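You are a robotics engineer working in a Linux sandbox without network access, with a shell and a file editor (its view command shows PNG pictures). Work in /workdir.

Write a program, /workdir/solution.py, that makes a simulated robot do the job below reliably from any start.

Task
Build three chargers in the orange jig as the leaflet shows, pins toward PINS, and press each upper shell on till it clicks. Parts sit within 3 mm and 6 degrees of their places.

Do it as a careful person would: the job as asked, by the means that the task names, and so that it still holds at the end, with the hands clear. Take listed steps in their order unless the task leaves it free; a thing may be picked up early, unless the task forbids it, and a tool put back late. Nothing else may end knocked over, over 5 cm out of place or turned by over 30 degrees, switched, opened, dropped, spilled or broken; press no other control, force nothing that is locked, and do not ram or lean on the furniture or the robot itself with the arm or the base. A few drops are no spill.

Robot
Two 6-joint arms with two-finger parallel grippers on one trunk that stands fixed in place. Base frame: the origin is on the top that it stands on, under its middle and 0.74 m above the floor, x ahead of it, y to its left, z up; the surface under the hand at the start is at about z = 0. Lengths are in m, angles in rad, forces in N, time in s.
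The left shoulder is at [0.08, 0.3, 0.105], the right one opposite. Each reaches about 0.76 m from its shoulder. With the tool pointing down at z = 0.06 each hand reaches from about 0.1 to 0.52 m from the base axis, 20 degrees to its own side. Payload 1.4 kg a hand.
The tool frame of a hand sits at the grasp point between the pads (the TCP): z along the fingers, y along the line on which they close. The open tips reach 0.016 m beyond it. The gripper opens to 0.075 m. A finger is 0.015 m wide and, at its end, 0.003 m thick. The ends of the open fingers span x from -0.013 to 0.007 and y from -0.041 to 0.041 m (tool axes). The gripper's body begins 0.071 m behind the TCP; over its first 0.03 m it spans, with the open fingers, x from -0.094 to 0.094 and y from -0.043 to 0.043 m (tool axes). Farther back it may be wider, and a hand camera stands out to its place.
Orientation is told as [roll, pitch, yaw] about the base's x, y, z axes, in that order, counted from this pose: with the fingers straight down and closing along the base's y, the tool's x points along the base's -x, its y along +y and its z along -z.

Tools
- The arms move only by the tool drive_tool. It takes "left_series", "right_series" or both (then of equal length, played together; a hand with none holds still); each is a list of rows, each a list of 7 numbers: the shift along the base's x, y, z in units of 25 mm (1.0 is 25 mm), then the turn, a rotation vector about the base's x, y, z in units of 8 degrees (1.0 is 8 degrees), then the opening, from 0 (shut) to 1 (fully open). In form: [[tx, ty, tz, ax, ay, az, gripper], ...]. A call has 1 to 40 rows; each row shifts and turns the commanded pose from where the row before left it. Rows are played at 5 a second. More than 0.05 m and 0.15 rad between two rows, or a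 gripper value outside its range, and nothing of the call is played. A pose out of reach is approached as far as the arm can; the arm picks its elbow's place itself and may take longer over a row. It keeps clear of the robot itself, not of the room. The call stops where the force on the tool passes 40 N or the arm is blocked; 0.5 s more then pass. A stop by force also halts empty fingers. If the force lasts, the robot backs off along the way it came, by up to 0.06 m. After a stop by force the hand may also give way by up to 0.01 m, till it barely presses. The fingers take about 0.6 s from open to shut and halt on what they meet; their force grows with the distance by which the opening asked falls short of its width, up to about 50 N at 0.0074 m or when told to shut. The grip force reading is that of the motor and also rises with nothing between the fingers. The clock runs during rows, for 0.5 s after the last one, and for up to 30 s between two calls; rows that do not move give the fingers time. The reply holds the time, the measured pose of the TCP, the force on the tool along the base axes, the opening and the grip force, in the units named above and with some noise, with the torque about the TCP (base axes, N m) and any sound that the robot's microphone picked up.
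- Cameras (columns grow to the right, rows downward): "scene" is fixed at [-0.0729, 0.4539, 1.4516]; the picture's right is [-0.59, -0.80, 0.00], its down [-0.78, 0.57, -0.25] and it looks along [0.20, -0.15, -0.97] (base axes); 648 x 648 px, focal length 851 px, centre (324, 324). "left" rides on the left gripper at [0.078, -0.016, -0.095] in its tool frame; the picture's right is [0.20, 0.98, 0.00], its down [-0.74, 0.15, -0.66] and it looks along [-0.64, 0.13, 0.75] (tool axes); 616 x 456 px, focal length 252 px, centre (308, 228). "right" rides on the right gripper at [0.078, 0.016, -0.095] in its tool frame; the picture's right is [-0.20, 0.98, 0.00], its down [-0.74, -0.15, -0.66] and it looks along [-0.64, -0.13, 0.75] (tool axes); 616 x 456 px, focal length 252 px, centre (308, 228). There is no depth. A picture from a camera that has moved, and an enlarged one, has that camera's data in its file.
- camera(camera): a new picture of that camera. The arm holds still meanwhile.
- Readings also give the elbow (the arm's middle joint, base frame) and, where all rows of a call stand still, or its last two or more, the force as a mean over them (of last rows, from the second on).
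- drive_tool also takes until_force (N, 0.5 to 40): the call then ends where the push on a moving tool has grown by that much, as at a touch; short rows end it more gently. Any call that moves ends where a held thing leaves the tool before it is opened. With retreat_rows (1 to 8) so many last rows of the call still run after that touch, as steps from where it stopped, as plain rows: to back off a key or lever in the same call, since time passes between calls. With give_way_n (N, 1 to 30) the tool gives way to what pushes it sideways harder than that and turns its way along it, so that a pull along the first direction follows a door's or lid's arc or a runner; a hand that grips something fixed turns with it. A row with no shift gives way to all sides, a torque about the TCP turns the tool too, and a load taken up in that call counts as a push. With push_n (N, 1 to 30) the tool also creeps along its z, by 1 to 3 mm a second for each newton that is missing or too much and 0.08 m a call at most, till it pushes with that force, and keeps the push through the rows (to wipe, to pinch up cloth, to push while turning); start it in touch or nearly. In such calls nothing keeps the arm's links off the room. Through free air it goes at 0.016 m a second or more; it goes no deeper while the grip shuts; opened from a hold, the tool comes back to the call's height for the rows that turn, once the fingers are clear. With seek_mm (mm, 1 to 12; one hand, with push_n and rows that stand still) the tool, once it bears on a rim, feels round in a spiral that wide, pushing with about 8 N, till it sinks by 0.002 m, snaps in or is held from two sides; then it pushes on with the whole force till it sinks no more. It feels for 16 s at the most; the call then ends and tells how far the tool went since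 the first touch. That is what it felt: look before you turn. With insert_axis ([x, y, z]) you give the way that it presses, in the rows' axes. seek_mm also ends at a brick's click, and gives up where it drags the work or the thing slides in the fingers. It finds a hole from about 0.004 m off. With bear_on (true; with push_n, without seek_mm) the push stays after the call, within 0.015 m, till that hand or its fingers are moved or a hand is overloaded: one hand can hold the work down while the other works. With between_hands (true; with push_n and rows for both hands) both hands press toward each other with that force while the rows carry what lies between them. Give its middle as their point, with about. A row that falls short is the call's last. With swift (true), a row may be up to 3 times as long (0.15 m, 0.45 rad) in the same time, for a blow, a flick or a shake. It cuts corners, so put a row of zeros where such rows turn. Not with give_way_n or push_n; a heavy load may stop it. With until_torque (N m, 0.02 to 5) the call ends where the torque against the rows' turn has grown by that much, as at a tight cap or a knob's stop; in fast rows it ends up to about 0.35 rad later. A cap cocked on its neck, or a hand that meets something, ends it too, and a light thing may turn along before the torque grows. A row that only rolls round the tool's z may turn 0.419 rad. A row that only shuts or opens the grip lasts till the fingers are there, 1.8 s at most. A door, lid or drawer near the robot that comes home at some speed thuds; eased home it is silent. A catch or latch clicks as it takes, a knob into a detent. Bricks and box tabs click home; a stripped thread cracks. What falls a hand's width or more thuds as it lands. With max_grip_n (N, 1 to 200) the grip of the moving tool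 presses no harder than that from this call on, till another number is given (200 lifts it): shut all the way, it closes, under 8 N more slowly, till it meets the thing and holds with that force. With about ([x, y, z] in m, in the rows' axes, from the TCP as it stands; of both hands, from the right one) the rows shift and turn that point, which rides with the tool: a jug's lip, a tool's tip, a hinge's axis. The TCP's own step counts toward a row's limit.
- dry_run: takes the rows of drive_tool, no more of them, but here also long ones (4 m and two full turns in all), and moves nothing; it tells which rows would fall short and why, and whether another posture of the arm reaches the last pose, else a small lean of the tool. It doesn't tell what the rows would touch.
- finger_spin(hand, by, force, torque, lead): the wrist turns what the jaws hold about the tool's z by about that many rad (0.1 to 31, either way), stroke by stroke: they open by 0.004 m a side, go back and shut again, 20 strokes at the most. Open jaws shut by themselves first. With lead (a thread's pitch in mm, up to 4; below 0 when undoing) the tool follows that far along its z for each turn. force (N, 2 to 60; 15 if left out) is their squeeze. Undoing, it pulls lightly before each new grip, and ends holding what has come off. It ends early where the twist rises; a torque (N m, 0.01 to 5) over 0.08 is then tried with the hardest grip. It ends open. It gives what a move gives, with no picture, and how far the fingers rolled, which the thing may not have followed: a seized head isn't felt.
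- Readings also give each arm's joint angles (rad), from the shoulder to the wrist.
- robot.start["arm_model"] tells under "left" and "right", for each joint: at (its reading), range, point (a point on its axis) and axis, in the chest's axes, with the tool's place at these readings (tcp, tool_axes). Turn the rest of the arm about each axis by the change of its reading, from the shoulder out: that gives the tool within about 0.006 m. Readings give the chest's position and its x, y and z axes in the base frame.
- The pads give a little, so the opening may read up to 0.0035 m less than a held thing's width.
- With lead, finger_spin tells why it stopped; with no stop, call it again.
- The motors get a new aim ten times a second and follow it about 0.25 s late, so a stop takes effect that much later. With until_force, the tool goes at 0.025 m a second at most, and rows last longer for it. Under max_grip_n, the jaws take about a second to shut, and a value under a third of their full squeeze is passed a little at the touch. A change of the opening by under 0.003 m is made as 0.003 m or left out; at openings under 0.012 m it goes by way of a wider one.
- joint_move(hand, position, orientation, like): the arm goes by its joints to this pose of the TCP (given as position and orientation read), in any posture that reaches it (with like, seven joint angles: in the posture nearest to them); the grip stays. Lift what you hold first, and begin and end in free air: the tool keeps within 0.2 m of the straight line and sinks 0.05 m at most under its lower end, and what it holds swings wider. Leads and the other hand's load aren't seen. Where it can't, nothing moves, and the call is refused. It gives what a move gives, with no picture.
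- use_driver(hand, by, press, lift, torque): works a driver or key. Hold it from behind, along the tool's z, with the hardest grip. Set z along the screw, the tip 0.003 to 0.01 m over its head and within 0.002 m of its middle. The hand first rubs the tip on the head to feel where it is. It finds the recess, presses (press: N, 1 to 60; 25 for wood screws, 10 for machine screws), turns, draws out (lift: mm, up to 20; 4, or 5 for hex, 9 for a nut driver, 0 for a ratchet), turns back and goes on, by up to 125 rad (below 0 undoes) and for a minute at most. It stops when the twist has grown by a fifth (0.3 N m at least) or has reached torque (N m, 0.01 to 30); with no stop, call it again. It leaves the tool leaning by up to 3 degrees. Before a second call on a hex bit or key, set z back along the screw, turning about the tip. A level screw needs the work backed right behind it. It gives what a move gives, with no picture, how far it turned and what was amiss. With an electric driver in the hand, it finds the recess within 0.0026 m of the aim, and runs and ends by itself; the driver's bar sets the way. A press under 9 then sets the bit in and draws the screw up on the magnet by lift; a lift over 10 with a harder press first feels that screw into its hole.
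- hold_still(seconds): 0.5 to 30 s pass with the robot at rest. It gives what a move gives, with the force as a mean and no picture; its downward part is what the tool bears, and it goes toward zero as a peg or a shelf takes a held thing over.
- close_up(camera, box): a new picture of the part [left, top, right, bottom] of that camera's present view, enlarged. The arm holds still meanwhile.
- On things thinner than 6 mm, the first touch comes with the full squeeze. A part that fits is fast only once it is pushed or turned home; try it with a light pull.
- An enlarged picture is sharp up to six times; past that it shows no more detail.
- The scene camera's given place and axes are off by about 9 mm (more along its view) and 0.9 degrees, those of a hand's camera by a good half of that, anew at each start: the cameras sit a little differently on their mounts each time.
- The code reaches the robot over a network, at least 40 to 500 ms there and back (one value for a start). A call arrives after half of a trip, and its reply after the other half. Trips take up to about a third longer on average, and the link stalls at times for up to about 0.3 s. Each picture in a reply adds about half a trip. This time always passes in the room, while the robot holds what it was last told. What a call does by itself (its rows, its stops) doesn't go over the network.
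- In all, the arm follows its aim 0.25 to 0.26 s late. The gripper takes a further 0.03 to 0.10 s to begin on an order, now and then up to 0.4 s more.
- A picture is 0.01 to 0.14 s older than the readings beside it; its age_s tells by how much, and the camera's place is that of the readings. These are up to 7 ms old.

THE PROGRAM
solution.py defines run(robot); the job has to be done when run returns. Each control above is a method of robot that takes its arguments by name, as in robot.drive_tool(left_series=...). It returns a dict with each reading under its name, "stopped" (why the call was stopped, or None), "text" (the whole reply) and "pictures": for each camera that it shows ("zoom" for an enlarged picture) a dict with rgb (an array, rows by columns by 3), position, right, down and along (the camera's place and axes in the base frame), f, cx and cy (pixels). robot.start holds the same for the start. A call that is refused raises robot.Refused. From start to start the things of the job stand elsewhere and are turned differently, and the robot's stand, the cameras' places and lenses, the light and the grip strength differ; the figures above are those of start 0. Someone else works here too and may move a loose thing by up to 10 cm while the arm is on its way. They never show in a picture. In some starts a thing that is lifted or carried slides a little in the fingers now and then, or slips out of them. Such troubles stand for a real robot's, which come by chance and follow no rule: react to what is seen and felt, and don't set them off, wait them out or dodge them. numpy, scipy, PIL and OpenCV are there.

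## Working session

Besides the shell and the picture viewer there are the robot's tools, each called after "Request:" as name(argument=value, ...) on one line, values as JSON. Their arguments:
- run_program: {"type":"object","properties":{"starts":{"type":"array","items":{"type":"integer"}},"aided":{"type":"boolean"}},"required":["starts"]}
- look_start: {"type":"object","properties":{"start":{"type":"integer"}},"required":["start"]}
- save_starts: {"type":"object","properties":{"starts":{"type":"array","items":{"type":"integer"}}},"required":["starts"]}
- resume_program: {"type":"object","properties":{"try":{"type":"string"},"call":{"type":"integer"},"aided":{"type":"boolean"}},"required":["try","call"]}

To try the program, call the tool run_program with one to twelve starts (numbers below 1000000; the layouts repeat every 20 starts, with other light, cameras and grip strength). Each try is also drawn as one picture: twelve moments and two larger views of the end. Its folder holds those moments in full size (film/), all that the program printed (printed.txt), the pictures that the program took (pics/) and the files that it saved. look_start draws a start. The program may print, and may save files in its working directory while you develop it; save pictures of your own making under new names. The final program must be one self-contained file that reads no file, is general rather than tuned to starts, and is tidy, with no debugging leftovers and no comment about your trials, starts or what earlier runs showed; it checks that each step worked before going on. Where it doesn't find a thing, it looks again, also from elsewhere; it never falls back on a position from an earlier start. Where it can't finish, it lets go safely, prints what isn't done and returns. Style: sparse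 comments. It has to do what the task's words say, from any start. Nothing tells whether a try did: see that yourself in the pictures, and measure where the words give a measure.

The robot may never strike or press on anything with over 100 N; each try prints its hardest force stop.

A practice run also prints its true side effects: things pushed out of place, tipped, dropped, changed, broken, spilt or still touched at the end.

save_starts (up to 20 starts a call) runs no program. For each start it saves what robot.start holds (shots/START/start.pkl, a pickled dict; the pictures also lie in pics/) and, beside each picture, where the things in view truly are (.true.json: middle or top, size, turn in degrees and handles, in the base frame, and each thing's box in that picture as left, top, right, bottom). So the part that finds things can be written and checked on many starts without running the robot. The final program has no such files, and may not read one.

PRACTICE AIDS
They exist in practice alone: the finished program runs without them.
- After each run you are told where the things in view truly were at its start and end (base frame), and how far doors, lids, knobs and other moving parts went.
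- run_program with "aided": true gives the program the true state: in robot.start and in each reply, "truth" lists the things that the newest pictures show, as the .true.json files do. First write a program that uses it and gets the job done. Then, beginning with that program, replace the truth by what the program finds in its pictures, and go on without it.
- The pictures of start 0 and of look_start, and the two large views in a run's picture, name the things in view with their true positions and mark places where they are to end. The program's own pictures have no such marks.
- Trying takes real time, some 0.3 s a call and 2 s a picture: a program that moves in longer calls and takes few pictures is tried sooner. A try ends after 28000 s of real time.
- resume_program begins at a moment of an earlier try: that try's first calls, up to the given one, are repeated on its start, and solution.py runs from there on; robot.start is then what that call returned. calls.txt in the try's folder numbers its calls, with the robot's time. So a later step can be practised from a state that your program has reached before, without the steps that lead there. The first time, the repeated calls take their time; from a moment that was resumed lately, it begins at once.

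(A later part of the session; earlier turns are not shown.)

```bash
cd /workdir && sed -n 1,290p src/e_job.py
```

```text
# ---------------------------------------------------------------- the job

# How far a pose may be off in each of its six ways.
RESTING = (8, 8, 2.5, 0.012, 0.012, 0.1)
ASTRAY = (8, 8, 5, 0.02, 0.02, 0.1)
PLACED = (1, 1, 1, 0.015, 0.015, 0.02)
FIRM = (1, 0.5, 1, 0.006, 0.015, 0.008)
SLID = (3, 0.5, 3, 0.012, 0.05, 0.012)
FALLEN = (4, 4, 4, 0.1, 0.1, 0.1)
MOST_LEAN = 0.6
ALL_ROUND = np.arange(12) * np.pi / 6
TIPS = flat(0, 0, FINGERTIP)


def hold(kind, turn, lean):
    """The tool's pose in the frame of a part that it grips."""
    tips = flat(*kind.tips, turn) @ pose((0, 0, 5 * abs(np.sin(lean))), (0, -lean, 0))
    return tips @ TIPS @ FINGERS_DOWN


def lean_of(hand):
    return np.arctan2(hand[2, 0], -hand[2, 2])


def eased(hand):
    """A tool pose turned about the fingertips till it leans no more than it may."""
    lean = lean_of(hand)
    return hand @ TIPS @ pose(turn=(0, np.clip(lean, -MOST_LEAN, MOST_LEAN) - lean, 0)) @ inv(TIPS)


def level(T, height):
    return flat(T[0, 3], T[1, 3], height, yaw_of(T))


def corners(thing, margin=0):
    return np.vstack([put(thing.at, thing.shape.pts) + d for d in box((-margin, margin), (-margin, margin), [0])])


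def lowest(thing, at):
    return put(at, thing.shape.pts)[:, 2].min()


def covers(thing, at):
    return (np.abs(put(inv(thing.at), at[:3, 3]) - thing.shape.centre)[:2] < thing.shape.size[:2] / 2 + 3).all()


def jig_guesses(view):
    """Where a jig-sized patch of orange shows, likeliest first."""
    x, y = np.meshgrid(np.arange(0, 640, 4.0), np.arange(-700, 700, 4.0), indexing="ij")
    rgb, seen = view.colours(np.dstack([x, y, np.full_like(x, JIG_TOP)]))
    orange = (rgb[..., 0] > 1.4 * rgb[..., 1]) & (rgb[..., 0] > 1.6 * rgb[..., 2]) & (rgb[..., 0] > 40)
    votes = (seen * (1.0 * orange - greenish(rgb))).astype(np.float32)
    u, v = np.meshgrid(span(144, 4), span(144, 4), indexing="ij")
    yaws = span(np.pi / 2, 0.035)
    plates = [(abs(u * np.cos(a) + v * np.sin(a)) < 76) & (abs(v * np.cos(a) - u * np.sin(a)) < 118) for a in yaws]
    sums = np.array([cv2.filter2D(votes, -1, plate.astype(np.float32)) for plate in plates])
    sums[:, (x < 150) | (x > 480)] = 0
    for _ in range(2):
        k, i, j = np.unravel_index(sums.argmax(), sums.shape)
        if sums[k, i, j] > 600:
            yield flat(x[i, j], y[i, j], JIG_TOP, yaws[k])
        sums[:, np.hypot(x - x[i, j], y - y[i, j]) < 250] = 0


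class Station:
    def __init__(self, robot):
        self.robot = robot
        self.arms = [Arm(robot, "left"), Arm(robot, "right")]
        self.active = None
        self.jig = None
        self.places = []
        self.loose = []
        self.bays = [{} for _ in BAYS]
        self.closed = set()

    def parts(self):
        return self.loose + [part for bay in self.bays for part in bay.values()]

    def lacking(self, kind):
        return sum(part.kind is kind for part in self.parts()) < len(BAYS)

    def seat(self, kind, bay):
        shell = self.bays[bay].get(LOWER)
        return (shell.at if shell else self.jig.at @ flat(0, BAYS[bay], 0)) @ pose(kind.seat)

    # -- looking

    def lookout(self, arm, x, y, back=60):
        """A pose from which the hand's camera overlooks a place."""
        bearing = arm.bearing(flat(x, y, 0))
        radius = np.clip(np.hypot(x - arm.base[0], y - arm.base[1]) - back, 185, 360)
        return flat(*arm.base, bearing) @ flat(radius, 0, 135) @ FINGERS_DOWN

    def nearest(self, at):
        return min(self.arms, key=lambda arm: apart(pose(arm.base), at))

    def park(self, arm):
        arm.travel(self.lookout(arm, arm.base[0] + 100, 1.4 * arm.base[1]))

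    def use(self, arm):
        if self.active not in (None, arm):
            self.park(self.active)
        self.active = arm
        return arm

    def look(self, arm, focus=None):
        view = arm.picture(focus)
        view.things += [self.jig] * (self.jig is not None) + self.parts()
        self.refresh(arm, view)
        return view

    def refresh(self, arm, view):
        view.things[0].at, view.camera = arm.tool(), arm.tool() @ arm.mount
        if arm.held:
            arm.held.at = arm.tool() @ arm.grip

    def overlook(self, x, y):
        arm = self.use(self.nearest(flat(x, y, 0)))
        arm.travel(self.lookout(arm, x, y))
        return self.look(arm)

    def calibrate(self, arm):
        for x, y in ((400, 0), (100, 0.4), (300, -0.4), (300, 0.5)):
            arm.travel(self.lookout(arm, arm.base[0] + x, (1 + y) * arm.base[1]))
            if arm.calibrate():
                return self.park(arm)
        raise Trouble("the fingers don't show against the background")

    def first_sight(self, arm, jig, turns):
        """Fits the jig from a hand whose readings are not corrected yet."""
        for back, aside in ((20, 0), (60, 40), (20, -40)):
            self.use(arm).travel(self.lookout(arm, *put(jig.at, (0, aside, 0))[:2], back))
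            view = self.look(arm)
            fit, turn = max(((view.sweep(jig, turn), turn) for turn in turns), key=lambda pair: pair[0].evidence)
            if fit.share > 0.6 and fit.count >= 40:
                jig.at = jig.at @ flat(0, 0, 0, turn)
                arm.learn(jig.at, fit)
                return True
        return False

    def find_jig(self):
        views = itertools.chain([View(self.robot.camera(camera="scene")["pictures"]["scene"])],
                                (self.overlook(300, y) for y in (150, -150, 350, -350, 0)))
        for view in views:
            for at in jig_guesses(view):
                jig, near = Thing(jig_shape(), at), self.nearest(at)
                if self.first_sight(near, jig, (0, np.pi)):
                    self.jig = jig
                    self.first_sight(self.arms[near is self.arms[0]], jig, (0,))
                    self.places = [put(jig.at, (x, y, 0))[:2] for y in (300, -300, 200, -200, 420, -420, 0)
                                   for x in (-50, 90)]
                    return
        raise Trouble("the jig wasn't found")

    def floor_under(self, view, part):
        x, y = part.shape.size[:2] / 2 + 8
        around = [(u * x, v * y, 0) for u, v, _ in box(span(1, 0.25), span(1, 0.25), [0]) if max(abs(u), abs(v)) == 1]
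        rgb, seen = view.colours(put(level(part.at, 0), around))
        return 0 if (greenish(rgb) & seen).sum() > 0.6 * seen.sum() else TRAY_FLOOR

    def facing(self, view, part, fit, slack, heading):
        """Of a fit and its reverse, the one nearer to a heading, unless the other looks clearly more like the part."""
        fits = [fit, view.fit(part, fit.at @ flat(0, 0, 0, np.pi), slack)]
        fits.sort(key=lambda f: -np.cos(yaw_of(f.at) - heading))
        return fits[int(view.unlikeness(part, fits[0].at) > 1.15 * view.unlikeness(part, fits[1].at))]

    def spot(self, view):
        """Notes the loose parts that a view shows, after a closer look at each."""
        guesses = []
        for kind in filter(self.lacking, STEPS):
            for at in view.patches(kind):
                if apart(at, self.jig.at) < 560 and not any(covers(other, at) for other in self.parts() + [self.jig]):
                    part = Thing(kind.shape, at, kind)
                    fit = view.search(part, at, ASTRAY, 10, ALL_ROUND)
                    part.at = fit.at
                    if fit.share > 0.65 and view.unlikeness(part, fit.at) < 1.5 * kind.unlike:
                        guesses.append((fit.evidence, part))
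        tried = []
        for _, part in sorted(guesses, key=lambda guess: -guess[0]):
            rivals = self.parts() + [other for other in tried if other.kind is part.kind]
            if self.lacking(part.kind) and not any(covers(other, part.at) for other in rivals):
                tried.append(part)
                view = self.look(self.active, corners(part, 10))
                fit = view.search(part, part.at, ASTRAY, 8, ALL_ROUND)
                fit = self.facing(view, part, fit, ASTRAY, yaw_of(self.jig.at))
                if fit.share > 0.7 and fit.count >= 20 and view.unlikeness(part, fit.at) < part.kind.unlike:
                    part.at = fit.at
                    part.at = level(fit.at, self.floor_under(view, part))
                    self.loose.append(part)

    def hunt(self, part):
        """Looks round a lost part's last pose for it, whichever way up it lies, and notes it if it shows."""
        x, y = part.at[:2, 3]
        arm = self.use(self.nearest(part.at))
        arm.open(75)
        for back, aside in ((10, 0), (-10, 45), (40, -45)):
            arm.travel(self.lookout(arm, x, y + aside, back))
            view = self.look(arm, corners(Thing(part.shape, level(part.at, 10)), 60))
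            if covers(self.jig, part.at):
                self.sight_jig(arm, view)
            for pixel in view.strays(part, 70):
                on_jig = covers(self.jig, pose(view.onto(pixel, 20)))
                fit = view.tumbled(part, pixel, (20, 30, 40) if on_jig else (8, 16))
                if fit.share > 0.7 and fit.count >= 20 and view.unlikeness(part, fit.at) < 1.4 * part.kind.unlike:
                    part.at, floor = fit.at, self.floor_under(view, Thing(part.shape, fit.at))
                    part.fallen = on_jig or np.ptp(put(fit.at - level(fit.at, 0), part.shape.pts)[:, 2]) > 3.5
                    part.at = fit.at if part.fallen else level(fit.at, floor)
                    return self.loose.append(part)

    def stock(self, kind, lost=None):
        """The loose parts of a kind; looks about, first for one that was lost, while some are unknown."""
        if lost:
            self.loose.remove(lost)
            self.places.sort(key=lambda place: np.linalg.norm(place - lost.at[:2, 3]))
            if not lost.fallen:
                self.spot(self.overlook(*lost.at[:2, 3]))
            if self.lacking(kind):
                self.hunt(lost)
        for _ in self.places:
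            if not self.lacking(kind):
                break
            self.places = self.places[1:] + self.places[:1]
            self.spot(self.overlook(*self.places[-1]))
        return [part for part in self.loose if part.kind is kind]

    def sight_jig(self, arm, view):
        fit = view.fit(self.jig, self.jig.at, (4, 4, 4, 0.015, 0.015, 0.015), (10, 5, 2))
        if fit.share < 0.7:
            fit = max(fit, view.search(self.jig, self.jig.at, (5, 5, 5, 0.02, 0.02, 0.02), 12), key=lambda f: f.share)
        if fit.share < 0.6:
            fit = max(fit, view.sweep(self.jig), key=lambda f: f.evidence)
        if fit.share < 0.5:
            raise Trouble("the jig doesn't show where it was")
        arm.learn(self.jig.at, fit)
        self.refresh(arm, view)

    def sight_held(self, arm, view):
        """Checks how the part sits in the fingers, and follows it if it has slid."""
        part = arm.held
        if not arm.holds():
            raise Trouble(f"the {part.kind.name} slipped out")
        fit = view.fit(part, part.at, FIRM, (4, 2))
        if fit.share < 0.72:
            about = pose(part.kind.tips)
            shifts = [pose(s) @ about for s in box(span(9, 1.5), [0], span(9, 1.5))]
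            groups = [np.array([part.at @ s @ pose(turn=(0, tilt, 0)) @ inv(about) for s in shifts])
                      for tilt in span(0.5, 0.08)]
            other = view.best_fit(part, groups, SLID, blur=3)
            fit = other if other.share > fit.share + 0.1 else fit
        moved = np.ptp([view.project(put(at, part.shape.pts)) for at in (part.at, fit.at)], axis=0).max()
        if fit.share > 0.45 and moved > 0.5 * view.scale(part.at):
            part.at, arm.grip = fit.at, inv(arm.tool()) @ fit.at

    def sight_bay(self, arm, bay, part):
        """Looks at a bay and at the part that the hand holds or has let go there."""
        centre = self.jig.at @ flat(0, BAYS[bay], 0)
        view = self.look(arm, np.vstack([put(centre, box((-62, 62), (-30, 30), (0, 16))), corners(part)]))
        self.sight_jig(arm, view)
        if arm.held:
            self.sight_held(arm, view)
        shell = self.bays[bay].get(LOWER)
        if shell and part.kind is not UPPER:
            shell.at = view.fit(shell, centre, (0.3, 0.3, 0.05, 0.001, 0.001, 0.003), (3, 2)).at
        return view

    def sight_loose(self, arm, part):
        view = self.look(arm, corners(part, 15))
        fit = view.search(part, part.at, FALLEN if part.fallen else RESTING, 14)
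        if not part.fallen:
            fit = self.facing(view, part, fit, RESTING, yaw_of(part.at))
        if fit.share < 0.6 or view.unlikeness(part, fit.at) > (1.4 + 0.4 * part.fallen) * part.kind.unlike:
            raise Trouble(f"the {part.kind.name} isn't where it was")
        if part.fallen:
            part.at = fit.at
        elif np.cos(yaw_of(fit.at) - yaw_of(part.at)) < 0:
            part.at = level(fit.at, part.at[2, 3])
            raise Replan
        else:
            arm.learn(level(fit.at, part.at[2, 3]), fit, slice(2, 3))
            part.at = level(arm.tool() @ arm.mount @ inv(view.camera) @ fit.at, part.at[2, 3])

    # -- planning

    def admits(self, arm, hand):
        """Whether an arm reaches a pose, and the gripper's body stays above the parts there."""
        body = put(hand, box((-94, 94), (-43, 43), [-71]))
        return all(p[2] > (55 if covers(self.jig, pose(p)) else 20) for p in body) and arm.reaches(hand)

    def ways(self, kind, at, leans):
        """The arms and holds with which a part at a pose can be reached, the squarest first."""
```

```bash
cd /workdir && sed -n 290,540p src/e_job.py; cat dbg.py
```

```text
        """The arms and holds with which a part at a pose can be reached, the squarest first."""
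        most = 0.3 if covers(self.jig, at) else MOST_LEAN
        for lean, turn in itertools.product(leans, np.array([0, np.pi]) - np.pi / 2 * (abs(at[2, 1]) > 0.75)):
            square = lean_of(at @ hold(kind, turn, 0))
            grip = hold(kind, turn, lean + square - np.clip(square, -most, most))
            for arm in sorted(self.arms, key=lambda a: apart(pose(a.base), at)):
                if apart(pose(arm.base), at) < 540 + 250 * lean and self.admits(arm, at @ grip):
                    yield arm, grip, lean

    def direct(self, kind, at, goal):
        return next((way for way in self.ways(kind, at, (0, 0.17, -0.17)) if way[0].reaches(goal @ way[1])), None)

    def next_move(self, kind, parts, bays):
        for part in parts:
            if part.fallen:
                return part, min(bays, key=lambda bay: apart(part.at, self.seat(kind, bay))), None
        plans = [[self.direct(kind, part.at, self.seat(kind, bay)) for bay in bays] for part in parts]
        cost = np.array([[(1000 * abs(plan[2]) if plan else 2000) + (apart(part.at, self.seat(kind, bay)) / 100) ** 2
                          for plan, bay in zip(row, bays)] for row, part in zip(plans, parts)])
        i, j = min(zip(*linear_sum_assignment(cost)), key=lambda pair: cost[pair])
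        return parts[i], bays[j], plans[i][j]

    def stopover(self, part, goal):
        """An arm, a hold and a bare place on the table from which the part can then be taken to its goal."""
        kind = part.kind
        ways = list(self.ways(kind, part.at, (0, 0.17, -0.17, 0.3, -0.3, 0.42)))
        length, breadth = kind.shape.size[:2] / 2 + (12, 18)
        room = box(np.linspace(-length, max(length, 37), 14), np.linspace(-breadth, breadth, 9), [0])
        for x, y in ((170, 0), (170, 130), (170, -130), (430, 0), (430, 150), (430, -150)):
            view = self.overlook(x, y)
            spots = [flat(x + u, y + v, 0, yaw) for u, v, yaw in box(span(40, 20), span(80, 20), span(1.6, 0.4))]
            for spot in sorted(spots, key=lambda s: abs(yaw_of(s)) + apart(s, flat(x, y, 0)) / 100):
                rgb, seen = view.colours(put(spot, room))
                if np.hypot(*spot[:2, 3]) > 155 and (greenish(rgb) & seen).all() and self.direct(kind, spot, goal):
                    for arm, grip, _ in ways:
                        if self.admits(arm, eased(spot @ grip)):
                            return arm, grip, spot
        raise Trouble(f"no way was found to bring the {kind.name} within reach")

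    # -- handling

    def pick(self, arm, part, grip):
        kind = part.kind
        arm.span = kind.width if abs(grip[1, 1]) > 0.7 else kind.shape.size[0]
        self.use(arm).open(arm.span + (8 if covers(self.jig, part.at) else 16))
        across = (part.at @ grip)[:3, 1]
        rise = pose((max(kind.shape.size[2], 20) + 12 - kind.tips[2]) * unit([0, 0, 1] - across[2] * across))
        arm.travel(rise @ part.at @ grip)
        for _ in range(3):
            self.sight_loose(arm, part)
            if np.abs(arm.miss(rise @ part.at @ grip, np.eye(4)) * [1, 1, 1, 50, 50, 80]).max() < 5:
                break
            arm.go(rise @ part.at @ grip)
        arm.go(part.at @ grip, 5, free=not part.fallen)
        arm.settle(part.at @ grip, TIPS, (0.6, 0.6, 1.3, 30, 30, 35), tries=5, free=not part.fallen)
        if (np.abs(arm.miss(part.at @ grip, TIPS)[:3]) > (4, 4, 3)).any() and not part.fallen:
            raise Trouble(f"the fingers didn't get down beside the {kind.name}")
        arm.open(0)
        off = twist(grip @ inv(arm.tool()) @ part.at)
        arm.held, arm.grip = part, inv(grip) @ pose(off[:3] * [1, 0, 1], off[3:] * [0, 1, 0])
        arm.origin = part.at, grip
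        if not arm.holds():
            raise Trouble(f"the fingers missed the {kind.name}")
        self.sight_held(arm, self.look(arm, corners(part, 5)))

    def release(self, arm):
        arm.held = None
        arm.open(arm.span + 7)
        arm.go(raised(arm.tool(), 24), 5, free=False)

    def set_down(self, arm, spot, grip):
        part, hand = arm.held, eased(spot @ grip)
        over = lambda height: raised(hand, height + lowest(part, spot) - lowest(part, hand @ arm.grip))
        arm.travel(over(24))
        self.sight_held(arm, self.look(arm, corners(part, 5)))
        arm.go(over(-3), 3, free=False)
        part.at = level(arm.tool() @ arm.grip, spot[2, 3])
        self.release(arm)

    def hand_for(self, arm, bay, offset):
        """The tool's pose that puts the held part at an offset from its seat."""
        return self.seat(arm.held.kind, bay) @ offset @ inv(arm.grip)

    def steer(self, arm, bay, offset):
        """Brings the held part to an offset from its seat, correcting and looking in turn."""
        kind = arm.held.kind
        if np.linalg.norm(twist(arm.grip @ arm.origin[1])[3:]) > 0.25:
            raise Trouble(f"the {kind.name} has tilted in the fingers")
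        if abs(arm.miss(self.hand_for(arm, bay, offset), arm.grip)[2]) > 4:
            arm.go(self.hand_for(arm, bay, offset), 4)
        for _ in range(4):
            arm.settle(self.hand_for(arm, bay, offset), arm.grip, kind.weights)
            if arm.miss(self.hand_for(arm, bay, offset), arm.grip)[2] < -5:
                raise Trouble(f"something is in the {kind.name}'s way")
            self.sight_bay(arm, bay, arm.held)
            if np.linalg.norm(arm.miss(self.hand_for(arm, bay, offset), arm.grip) * kind.weights) < 1.3:
                break

    def hood(self, arm, bay):
        """Gets the upper shell over the blocks: one corner goes down wide of them, is drawn in, and the rest follows."""
        side = np.sign(put(inv(self.seat(UPPER, bay)), arm.base)[1])
        tilt, wide, snug = np.array([-0.095 * side, -0.055, 0]), (-2.2, 2.2 * side), (0.9, -1.9 * side)
        weights = UPPER.weights * [1, 1, 2, 1, 1, 1]
        hand = lambda xy, height, share=1: self.hand_for(arm, bay, pose((*xy, height), share * tilt))
        for _ in range(4):
            self.steer(arm, bay, pose((*wide, 17.3), tilt))
            arm.nudge(hand(wide, 12.1), arm.grip, weights)
            arm.settle(hand(snug, 12.1), arm.grip, weights, tries=3, free=False)
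            for height, share in ((11, 0.6), (9.5, 0.2), (7.8, 0), (7.3, 0)):
                arm.nudge(hand(snug, height, share), arm.grip, weights, free=False)
            self.sight_bay(arm, bay, arm.held)
            if self.offset(arm.held, bay)[2] < 10.3:
                return
        raise Trouble("the upper shell won't go over the blocks")

    def offset(self, part, bay):
        """How far a part's corners are from where they belong, along each axis of its seat."""
        return np.abs(put(inv(self.seat(part.kind, bay)) @ part.at - np.eye(4), part.shape.pts)).max(0)

    def seated(self, arm, view, bay):
        """Whether the held part is so far down in its seat that it may be let go."""
        part, kind = arm.held, arm.held.kind
        seat, height = self.seat(kind, bay), self.offset(part, bay)[2]
        down = height < kind.drop
        # A small part's distance shows poorly in a picture, but here it stands on the rim or in the seat.
        if kind in (PIN, PORT, SHIELD) and (abs(height - kind.entry) < 2.4 or down and kind is SHIELD):
            fit = view.on_level(part, seat[2, 3] + (0 if down else kind.entry - 0.2))
            if fit.share > 0.45:
                part.at, arm.grip = fit.at, inv(arm.tool()) @ fit.at
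        x, y, _ = self.offset(part, bay)
        return down and y < 3 and x < (1.6 if kind is SHIELD else 3.5)

    def insert(self, arm, bay):
        part, kind = arm.held, arm.held.kind
        arm.clicked = False
        arm.travel(self.hand_for(arm, bay, flat(0, 0, kind.entry + (21 if kind is UPPER else 14))))
        self.sight_bay(arm, bay, part)
        if kind is UPPER:
            self.hood(arm, bay)
        for x, y in ((0, 0), (0, 0), (0, 0), (-0.7, 0), (0.7, 0), (0, 0.7), (0, -0.7)):
            self.steer(arm, bay, flat(x, y, kind.entry + 3))
            arm.creep(self.hand_for(arm, bay, flat(x, y, -2.5)), arm.grip, kind.weights)
            if self.seated(arm, self.sight_bay(arm, bay, part), bay):
                break
        else:
            raise Trouble(f"the {kind.name} won't go into its seat")
        self.release(arm)
        self.confirm(arm, bay, part)
        self.loose.remove(part)
        part.at, self.bays[bay][kind] = self.seat(kind, bay), part

    def confirm(self, arm, bay, part):
        """Looks whether a part that was let go in its seat has settled there."""
        view = self.sight_bay(arm, bay, part)
        if part.kind is not SHIELD:
            part.at = self.seat(part.kind, bay)
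        fit = view.on_level(part, self.seat(part.kind, bay)[2, 3])
        if fit.share < 0.6:
            other = view.search(part, part.at, ASTRAY, 12)
            fit = other if other.share > 0.75 else fit
        part.at = fit.at
        if fit.share > 0.6 and (self.offset(part, bay) > (3, 3, part.kind.drop + 0.8)).any():
            raise Trouble(f"the {part.kind.name} isn't seated")

    def close(self, arm, bay, grip):
        for x in (0, -25, 25, 0):
            over = self.seat(UPPER, bay) @ flat(x, 0, UPPER.shape.size[2] + 7 - UPPER.tips[2]) @ grip
            arm.go(raised(over, 8), 4)
            arm.open(0)
            arm.settle(over, TIPS, (0.5, 0.5, 0.3, 20, 20, 5), tries=4)
            arm.press(32)
            if arm.clicked:
                arm.open(UPPER.width)
                self.confirm(arm, bay, self.bays[bay][UPPER])
                return self.closed.add(bay)

    def recover(self, arm):
        """Puts back a part that is still in the fingers, and tells whether that worked."""
        arm.sag = arm.sag_aloft
        try:
            if arm.holds():
                self.set_down(arm, *arm.origin)
                return True
        except Trouble as trouble:
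            print(trouble)
        if arm.held:
            arm.held.fallen, arm.held = True, None
        arm.open(min(75, max(arm.width + 8, arm.opening)))
        return False

    def bring(self, part, bay, plan):
        """Puts a part into its bay or, with no plan for that, onto a place from which there is one."""
        if plan is None:
            arm, grip, spot = self.stopover(part, self.seat(part.kind, bay))
            self.pick(arm, part, grip)
            return self.set_down(arm, spot, grip)
        arm, grip, _ = plan
        self.pick(arm, part, grip)
        self.insert(arm, bay)
        if part.kind is UPPER:
            self.close(arm, bay, grip)

    def fill(self, kind):
        lost = None
        for _ in range(14):
            bays = [k for k, bay in enumerate(self.bays) if kind not in bay]
            parts = self.stock(kind, lost) if bays else []
            if not parts:
                break
            part, bay, plan = self.next_move(kind, parts, bays)
            try:
                self.bring(part, bay, plan)
                lost = part if part.fallen else None
            except Replan:
                lost = None
            except Trouble as trouble:
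                print(f"{trouble}; trying again")
                put_back = self.recover(self.active) and not part.fallen
                lost = part if part in self.loose and not put_back else None
        if any(kind not in bay for bay in self.bays):
            raise Trouble(f"not every {kind.name} is in its place")

    def build(self):
        for arm in self.arms:
            self.calibrate(arm)
        self.find_jig()
        for kind in STEPS:
            self.fill(kind)

    def finish(self):
        for arm in self.arms:
            try:
                self.recover(arm)
                self.park(arm)
            except Trouble as trouble:
                print(trouble)
        for k, bay in enumerate(self.bays):
            missing = [kind.name for kind in STEPS if kind not in bay] + ["click"] * (k not in self.closed)
            print(f"charger {k + 1}:", "not done, it lacks its " + ", ".join(missing) if missing else "done")


def run(robot):
    station = Station(robot)
    try:
        station.build()
    except Trouble as trouble:
        print(trouble)
    station.finish()


# ---- development hooks
import pickle as _pk, time as _time, sys as _sys, traceback as _tb
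np.set_printoptions(precision=2, suppress=True, linewidth=200)
_LOG = open("log.txt", "w"); _T0 = _time.time(); _REC = dict(calls=[], fits=[]); _N = [0]
def _log(*a): print(f"{_N[0]:4d} {_time.time()-_T0:6.0f}", *a, file=_LOG, flush=True)
_K = np.array([1, 1, 1, 1e3, 1e3, 1e3])
def _f(v): return " ".join(f"{x:.1f}" if i < 3 else f"{x:.0f}" for i, x in enumerate(np.asarray(v) * _K))
class _Robot:
    def __init__(s, r):
        s.r, s.start, s.Refused = r, r.start, r.Refused
        _REC["start"] = {k: v for k, v in r.start.items()}
    def __getattr__(s, name):
        def call(**kw):
            rep = getattr(s.r, name)(**kw); _N[0] += 1
            rec = dict(rep); rec["pictures"] = {k: {a: b for a, b in p.items() if a != "rgb"} for k, p in rep.get("pictures", {}).items()}
            _REC["calls"].append((name, kw, rec))
            for p in rep.get("pictures", {}).values(): p["n"] = _N[0]
            ex = [l for l in rep["text"].split("\n") if l and not l.startswith(("left_", "right_", "chest", "time_s")) and "joints allow" not in l]
            if ex and name not in ("camera", "close_up", "dry_run"): _log("  TEXT", ex, rep["stopped"])
            return rep
        return call
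def _wrap(cls, name, after=None, before=None):
    f = getattr(cls, name)
    def g(self, *a, **k):
        if before: before(self, *a, **k)
        r = f(self, *a, **k)
        if after: after(self, r, *a, **k)
        return r
    setattr(cls, name, g)
def _name(t): return t.kind.name if t.kind else "jig" if len(t.shape.solids) > 20 else "fingers"
_depth = [0]
def _vinit(s, r, raw, *a, **k): s.n = raw.get("n", 0)
_wrap(View, "__init__", _vinit)
def _rec(s, thing, fit, how):
    _REC["fits"].append(dict(n=s.n, name=_name(thing), at=fit.at, was=thing.at, share=fit.share, count=fit.count, camera=s.camera, how=how,
        things=[(_name(t), t.at) for t in s.things if t is not thing], width=2 * (s.things[0].shape.pts[:, 1].max() - 28) if s.things else 0))
    _log(f"    {how} #{s.n} {_name(thing)} {fit.share:.2f}/{fit.count} at {fit.at[:3,3]} d {_f(twist(inv(thing.at) @ fit.at))}")
def _b(s, *a, **k): _depth[0] += 1
def _a(s, r, thing, *a, **k):
    _depth[0] -= 1
    if s.f > 300 or r.share > 0.65 or not thing.kind: _rec(s, thing, r, "best")
_wrap(View, "best_fit", _a, _b)
_wrap(View, "fit", lambda s, r, thing, *a, **k: _depth[0] or _rec(s, thing, r, "fit"))
_wrap(Station, "hand_for", lambda s, r, arm, bay, off: setattr(arm, "_seat", s.seat(arm.held.kind, bay)))
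def _rf(s, r, q, joints=True, via=(), free=True):
    if s.held and hasattr(s, "_seat") and apart(s._seat, s.held.at) < 20:
        return _log(f"   {s.name[0]} move{len(via)} {''.join(str(int(j)) for j in np.ones(6)*joints)} OFF {_f(twist(inv(s._seat) @ s.held.at))} miss {_f(shift_between(s.read, s.chain.forward(q)[0]))} F {s.reply[s.name+'_force']}")
    _log(f"   {s.name[0]} move{len(via)} {''.join(str(int(j)) for j in np.ones(6)*joints)} at {s.tool()[:3,3].round(1)} miss {_f(shift_between(s.read, s.chain.forward(q)[0]))} | dq {((q-s.q)*1e3).round()} sag {(s.sag*1e3).round()} F {s.reply[s.name+'_force']} w {s.width:.1f}")
_wrap(Arm, "reach_for", _rf)
_wrap(Arm, "open", lambda s, r, o: _log(f"   {s.name[0]} open {o} -> {s.width:.1f} {s.reply[s.name+'_gripper_force']}"))
_wrap(Arm, "calibrate", lambda s, r: _log("mount", _f(twist(s.mount))))
for _m in ("pick", "insert", "set_down", "release", "stock", "stopover", "find_jig", "close", "recover", "hood", "confirm", "hunt"):
    if hasattr(Station, _m):
        _wrap(Station, _m, before=lambda s, *a, _m=_m, **k: _log(_m.upper(), *[getattr(x, "name", None) or (_name(x) + str(x.at[:3, 3]) if isinstance(x, Thing) else x if isinstance(x, int) else "") for x in a]))
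_wrap(Station, "sight_bay", lambda s, r, arm, bay, part: _log(f"  bay {bay} {part.kind.name} off {_f(twist(inv(s.seat(part.kind, bay)) @ part.at))}" + (f" grip {_f(twist(inv(hold(part.kind, 0, 0)  ) @ inv(arm.grip)))}" if arm.held else "")))
_wrap(Station, "seated", lambda s, r, arm, view, bay: _log(f"  SEATED {r} {_f(twist(inv(s.seat(arm.held.kind, bay)) @ arm.held.at))}"))
_wrap(View, "unlikeness", lambda s, r, thing, at: s.f > 300 and _log(f"      unlike #{s.n} {thing.kind.name} {r:.2f} yaw {yaw_of(at):.2f}"))
_wrap(Station, "confirm", lambda s, r, arm, bay, part: _log(f"  CONFIRMED {_f(twist(inv(s.seat(part.kind, bay)) @ part.at))}"))
_wrap(Station, "spot", lambda s, r, view, *a: _log("SPOT", [(p.kind.name[:3], *p.at[:3, 3].round().astype(int).tolist()) for p in s.loose]))
def _strays(s, thing, spread):
    _REC.setdefault("hunts", []).append(dict(n=s.n, name=_name(thing), was=thing.at, camera=s.camera, things=[(_name(t), t.at) for t in s.things], width=2 * (s.things[0].shape.pts[:, 1].max() - 28)))
_wrap(View, "strays", before=_strays)
_wrap(Arm, "press", lambda s, r, f: _log("PRESSED", s.clicked, s.tool()[:3, 3]))
_run = run
_print = print
def print(*a, **k):
    if "file" not in k: _log("PRINT", *a)
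    _print(*a, **k)
def run(robot):
    try: _run(_Robot(robot))
    except BaseException: _log(_tb.format_exc()); raise
    finally: _pk.dump(_REC, open("rec.pkl", "wb")); _print(f"real {_time.time()-_T0:.0f} s, cpu {_time.process_time():.0f} s")
```

```bash
cd /workdir && cat ov.py tmp/multi.py tmp/pr.py tmp/hood.py tmp/ins.py tmp/t1.py; cat ed.py
```

```text
"""python ov.py run n [n...] : overlay of the fits of picture n -> tmp/ov.png"""
import sys, pickle, glob, json
from lib import *
from PIL import Image
np.set_printoptions(precision=2, suppress=True, linewidth=200)
KINDS = {k.name: k for k in STEPS}
JIG = jig_shape()
class Run:
    def __init__(s, d):
        s.d = d if d.startswith("runs") else "runs/" + d
        s.rec = pickle.load(open(s.d + "/rec.pkl", "rb"))
    def raw(s, n):
        name, kw, rep = s.rec["calls"][n - 1]
        (key, p), = rep["pictures"].items()
        k = sum(1 for c in s.rec["calls"][:n - 1] if c[2]["pictures"])
        f = sorted((g for g in glob.glob(f"{s.d}/pics/*.png") if "/000_" not in g), key=lambda g: int(g.split("/")[-1].split("_")[0]))[k]
        return dict(p, rgb=np.array(Image.open(f).convert("RGB")))
    def thing(s, name, at, width):
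        if name == "jig": return Thing(JIG, at)
        if name == "fingers": return Thing(finger_shape(width), at)
        return Thing(KINDS[name].shape, at, KINDS[name])
    def fits(s, n): return [f for f in s.rec["fits"] if f["n"] == n]
    def setup(s, f):
        t = s.thing(f["name"], f["was"], f["width"])
        v = View(s.raw(f["n"]), f["camera"], [s.thing(a, b, f["width"]) for a, b in f["things"]] + [t])
        return v, t
def draw(img, v, t, at, k):
    pts, normal, step, edge = v.edges(t, at)
    if not len(pts): return
    uv = v.project(put(at, pts)); off, q = v.hits(uv, normal, step, 3)
    for p, n, o, qq in zip(uv, normal, off, q):
        good = ((qq > 0) & (np.abs(o) < 1.2)).any()
        c = (0, 255, 0) if good else (255, 0, 255) if qq[0] > 0 else (255, 0, 0)
        a = (p + 0.5) * k - 0.5; tng = np.array([-n[1], n[0]]) * 2
        cv2.line(img, tuple(np.rint((a - tng) * 16).astype(int)), tuple(np.rint((a + tng) * 16).astype(int)), c, 1, cv2.LINE_AA, 4)
if __name__ == "__main__":
    r = Run(sys.argv[1]); outs = []
    ns = [a for a in sys.argv[2:] if not a.startswith("-")]
    k = 2 if len(ns) == 1 else 1.25 if len(ns) <= 4 else 0.8
    for n in map(int, ns):
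        img = cv2.resize(r.raw(n)["rgb"], None, fx=k, fy=k, interpolation=cv2.INTER_CUBIC)
        if "-r" not in sys.argv:
            for f in r.fits(n):
                v, t = r.setup(f); draw(img, v, t, f["at"], k)
        cv2.putText(img, str(n), (5, 18), 0, 0.6, (255, 255, 0), 2); outs.append(img)
    cols = 1 if len(outs) == 1 else 2 if len(outs) <= 4 else 3
    h, w = max(o.shape[0] for o in outs), max(o.shape[1] for o in outs)
    M = np.zeros((h * -(-len(outs) // cols), w * cols, 3), np.uint8)
    for i, o in enumerate(outs): M[i // cols * h:i // cols * h + o.shape[0], i % cols * w:i % cols * w + o.shape[1]] = o
    Image.fromarray(M).save("tmp/ov.png")
import sys; sys.path.insert(0,'.')
from ov import *
outs=[]
for a in sys.argv[1:]:
    d,n=a.split(":"); r=Run(d); img=r.raw(int(n))["rgb"]; img=cv2.resize(img,(616,456)); cv2.putText(img,a,(5,18),0,0.6,(255,255,0),2); outs.append(img)
outs+=[outs[0]*0]*(len(outs)%2)
Image.fromarray(np.vstack([np.hstack(outs[i:i+2]) for i in range(0,len(outs),2)])).save("tmp/ov.png")
import sys, pickle, numpy as np
np.set_printoptions(precision=1, suppress=True, linewidth=200)
rec = pickle.load(open(f"runs/{sys.argv[1]}/rec.pkl","rb"))
a,b = int(sys.argv[2]), int(sys.argv[3])
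for i,(name,kw,rep) in enumerate(rec["calls"],1):
    if a<=i<=b and name=="drive_tool":
        h = "left" if "left_series" in kw else "right"
        rows=np.array(kw[h+"_series"])
        print(i,h[0],len(rows),{k:v for k,v in kw.items() if "series" not in k},"sum",rows[:,:3].sum(0)*25,"pos",np.array(rep[h+"_position"])*1000,"ori",np.array(rep[h+"_orientation"])*1000,"F",rep[h+"_force"],[l for l in rep["text"].split("\n") if l and not l.startswith(("left_","right_","chest","time_s"))])
import sys, glob, re, numpy as np
rows=[]
for f in sorted(glob.glob(f"runs/{sys.argv[1]}_start*/log.txt")):
    L=open(f).read().split("\n"); on=False; seq=[]
    for l in L:
        if "HOOD" in l: on=True; seq=[]; k=0; continue
        if not on: continue
        if "PRINT" in l: on=False
        m=re.search(r"OFF (\S+) (\S+) (\S+) (\S+) (\S+) (\S+)",l)
        if m: seq.append([float(v) for v in m.groups()])
        m=re.search(r"bay \d upper shell off (\S+) (\S+) (\S+) (\S+) (\S+) (\S+)",l)
        if m:
            o=[float(v) for v in m.groups()]
            if o[2]>14.5: seq=[o]; continue
            s=np.array(seq); side=np.sign(s[0,3])
            ok=o[2]+abs(o[3])*.023+abs(o[4])*.0555<10.3
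            near=s[1:,2]-s[1:,3]*side*.022
            print(f[14:16],k,"OK " if ok else "BAD","end %.1f %.1f %.1f %3.0f %3.0f"%(o[0],o[1]*side,o[2],o[3]*side,o[4]),"| x"," ".join("%.1f"%v for v in s[1:,0]),"| y"," ".join("%.1f"%v for v in s[1:,1]*side),"| near"," ".join("%.1f"%v for v in near))
            k+=1
            if ok: on=False
"""per kind: attempts at seating, and offsets in failed ones"""
import re,glob,sys,numpy as np,collections
run=sys.argv[1]; ok=collections.Counter(); bad=collections.defaultdict(list); first=collections.Counter(); n=collections.Counter()
for f in sorted(glob.glob(f'runs/{run}_*/log.txt')):
    kind=None; rel=True
    for l in open(f):
        m=re.search(r'PICK \w+ (\w+)',l)
        if m: kind=m[1]
        if 'INSERT' in l: rel=False; k=0; n[kind]+=1
        if 'RELEASE' in l: rel=True
        m=re.search(r'SEATED (\w+) (.*)',l)
        if m and not rel:
            if m[1]=='True': ok[kind]+=1; first[kind]+=k==0
            else: bad[kind].append(f[14:f.index('/log')]+':'+l.split()[0]+' '+m[2])
            k+=1
for k in n:
    print(k,'inserts',n[k],'ok',ok[k],'first go',first[k],'failed attempts',len(bad[k]))
    if k in sys.argv[2:]: print('  '+'\n  '.join(bad[k]))
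import sys, time; sys.path.insert(0, '.')
from ov import *
r = Run("024_start25")
f = r.fits(424)[0]; v, t = r.setup(f)
things = [x for x in v.things if not (x.kind is PORT and x.at[2,3] > 28)]
held = [x for x in v.things if x not in things]
seat = [x for x in things if x.kind is LOWER][0]
print([(x.kind and x.kind.name, x.at[:3,3]) for x in v.things])
jig = t
part = Thing(PORT.shape, jig.at @ flat(-46, 0, 40), PORT)
t0 = time.time()
img = cv2.resize(r.raw(424)["rgb"], None, fx=2, fy=2)
for px in v.strays(part, 70):
    fit = v.tumbled(part, px, (20, 30, 40))
    print(px, fit.share, fit.count, v.unlikeness(part, fit.at), twist(inv(jig.at) @ fit.at), time.time() - t0)
    draw(img, v, part, fit.at, 2); cv2.circle(img, tuple((px * 2).astype(int).tolist()), 5, (255, 255, 0))
Image.fromarray(img).save("tmp/ov.png")
B, C, D, J = "src/b_things.py", "src/c_vision.py", "src/d_arm.py", "src/e_job.py"
def sub(path, old, new):
    s = open(path).read()
    assert s.count(old) == 1, (path, old[:60], s.count(old))
    open(path, "w").write(s.replace(old, new))
def between(path, a, b, new):
    s = open(path).read()
    i = s.index(a); j = s.index(b, i + 1) if b else len(s)
    open(path, "w").write(s[:i] + new + s[j:])
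```

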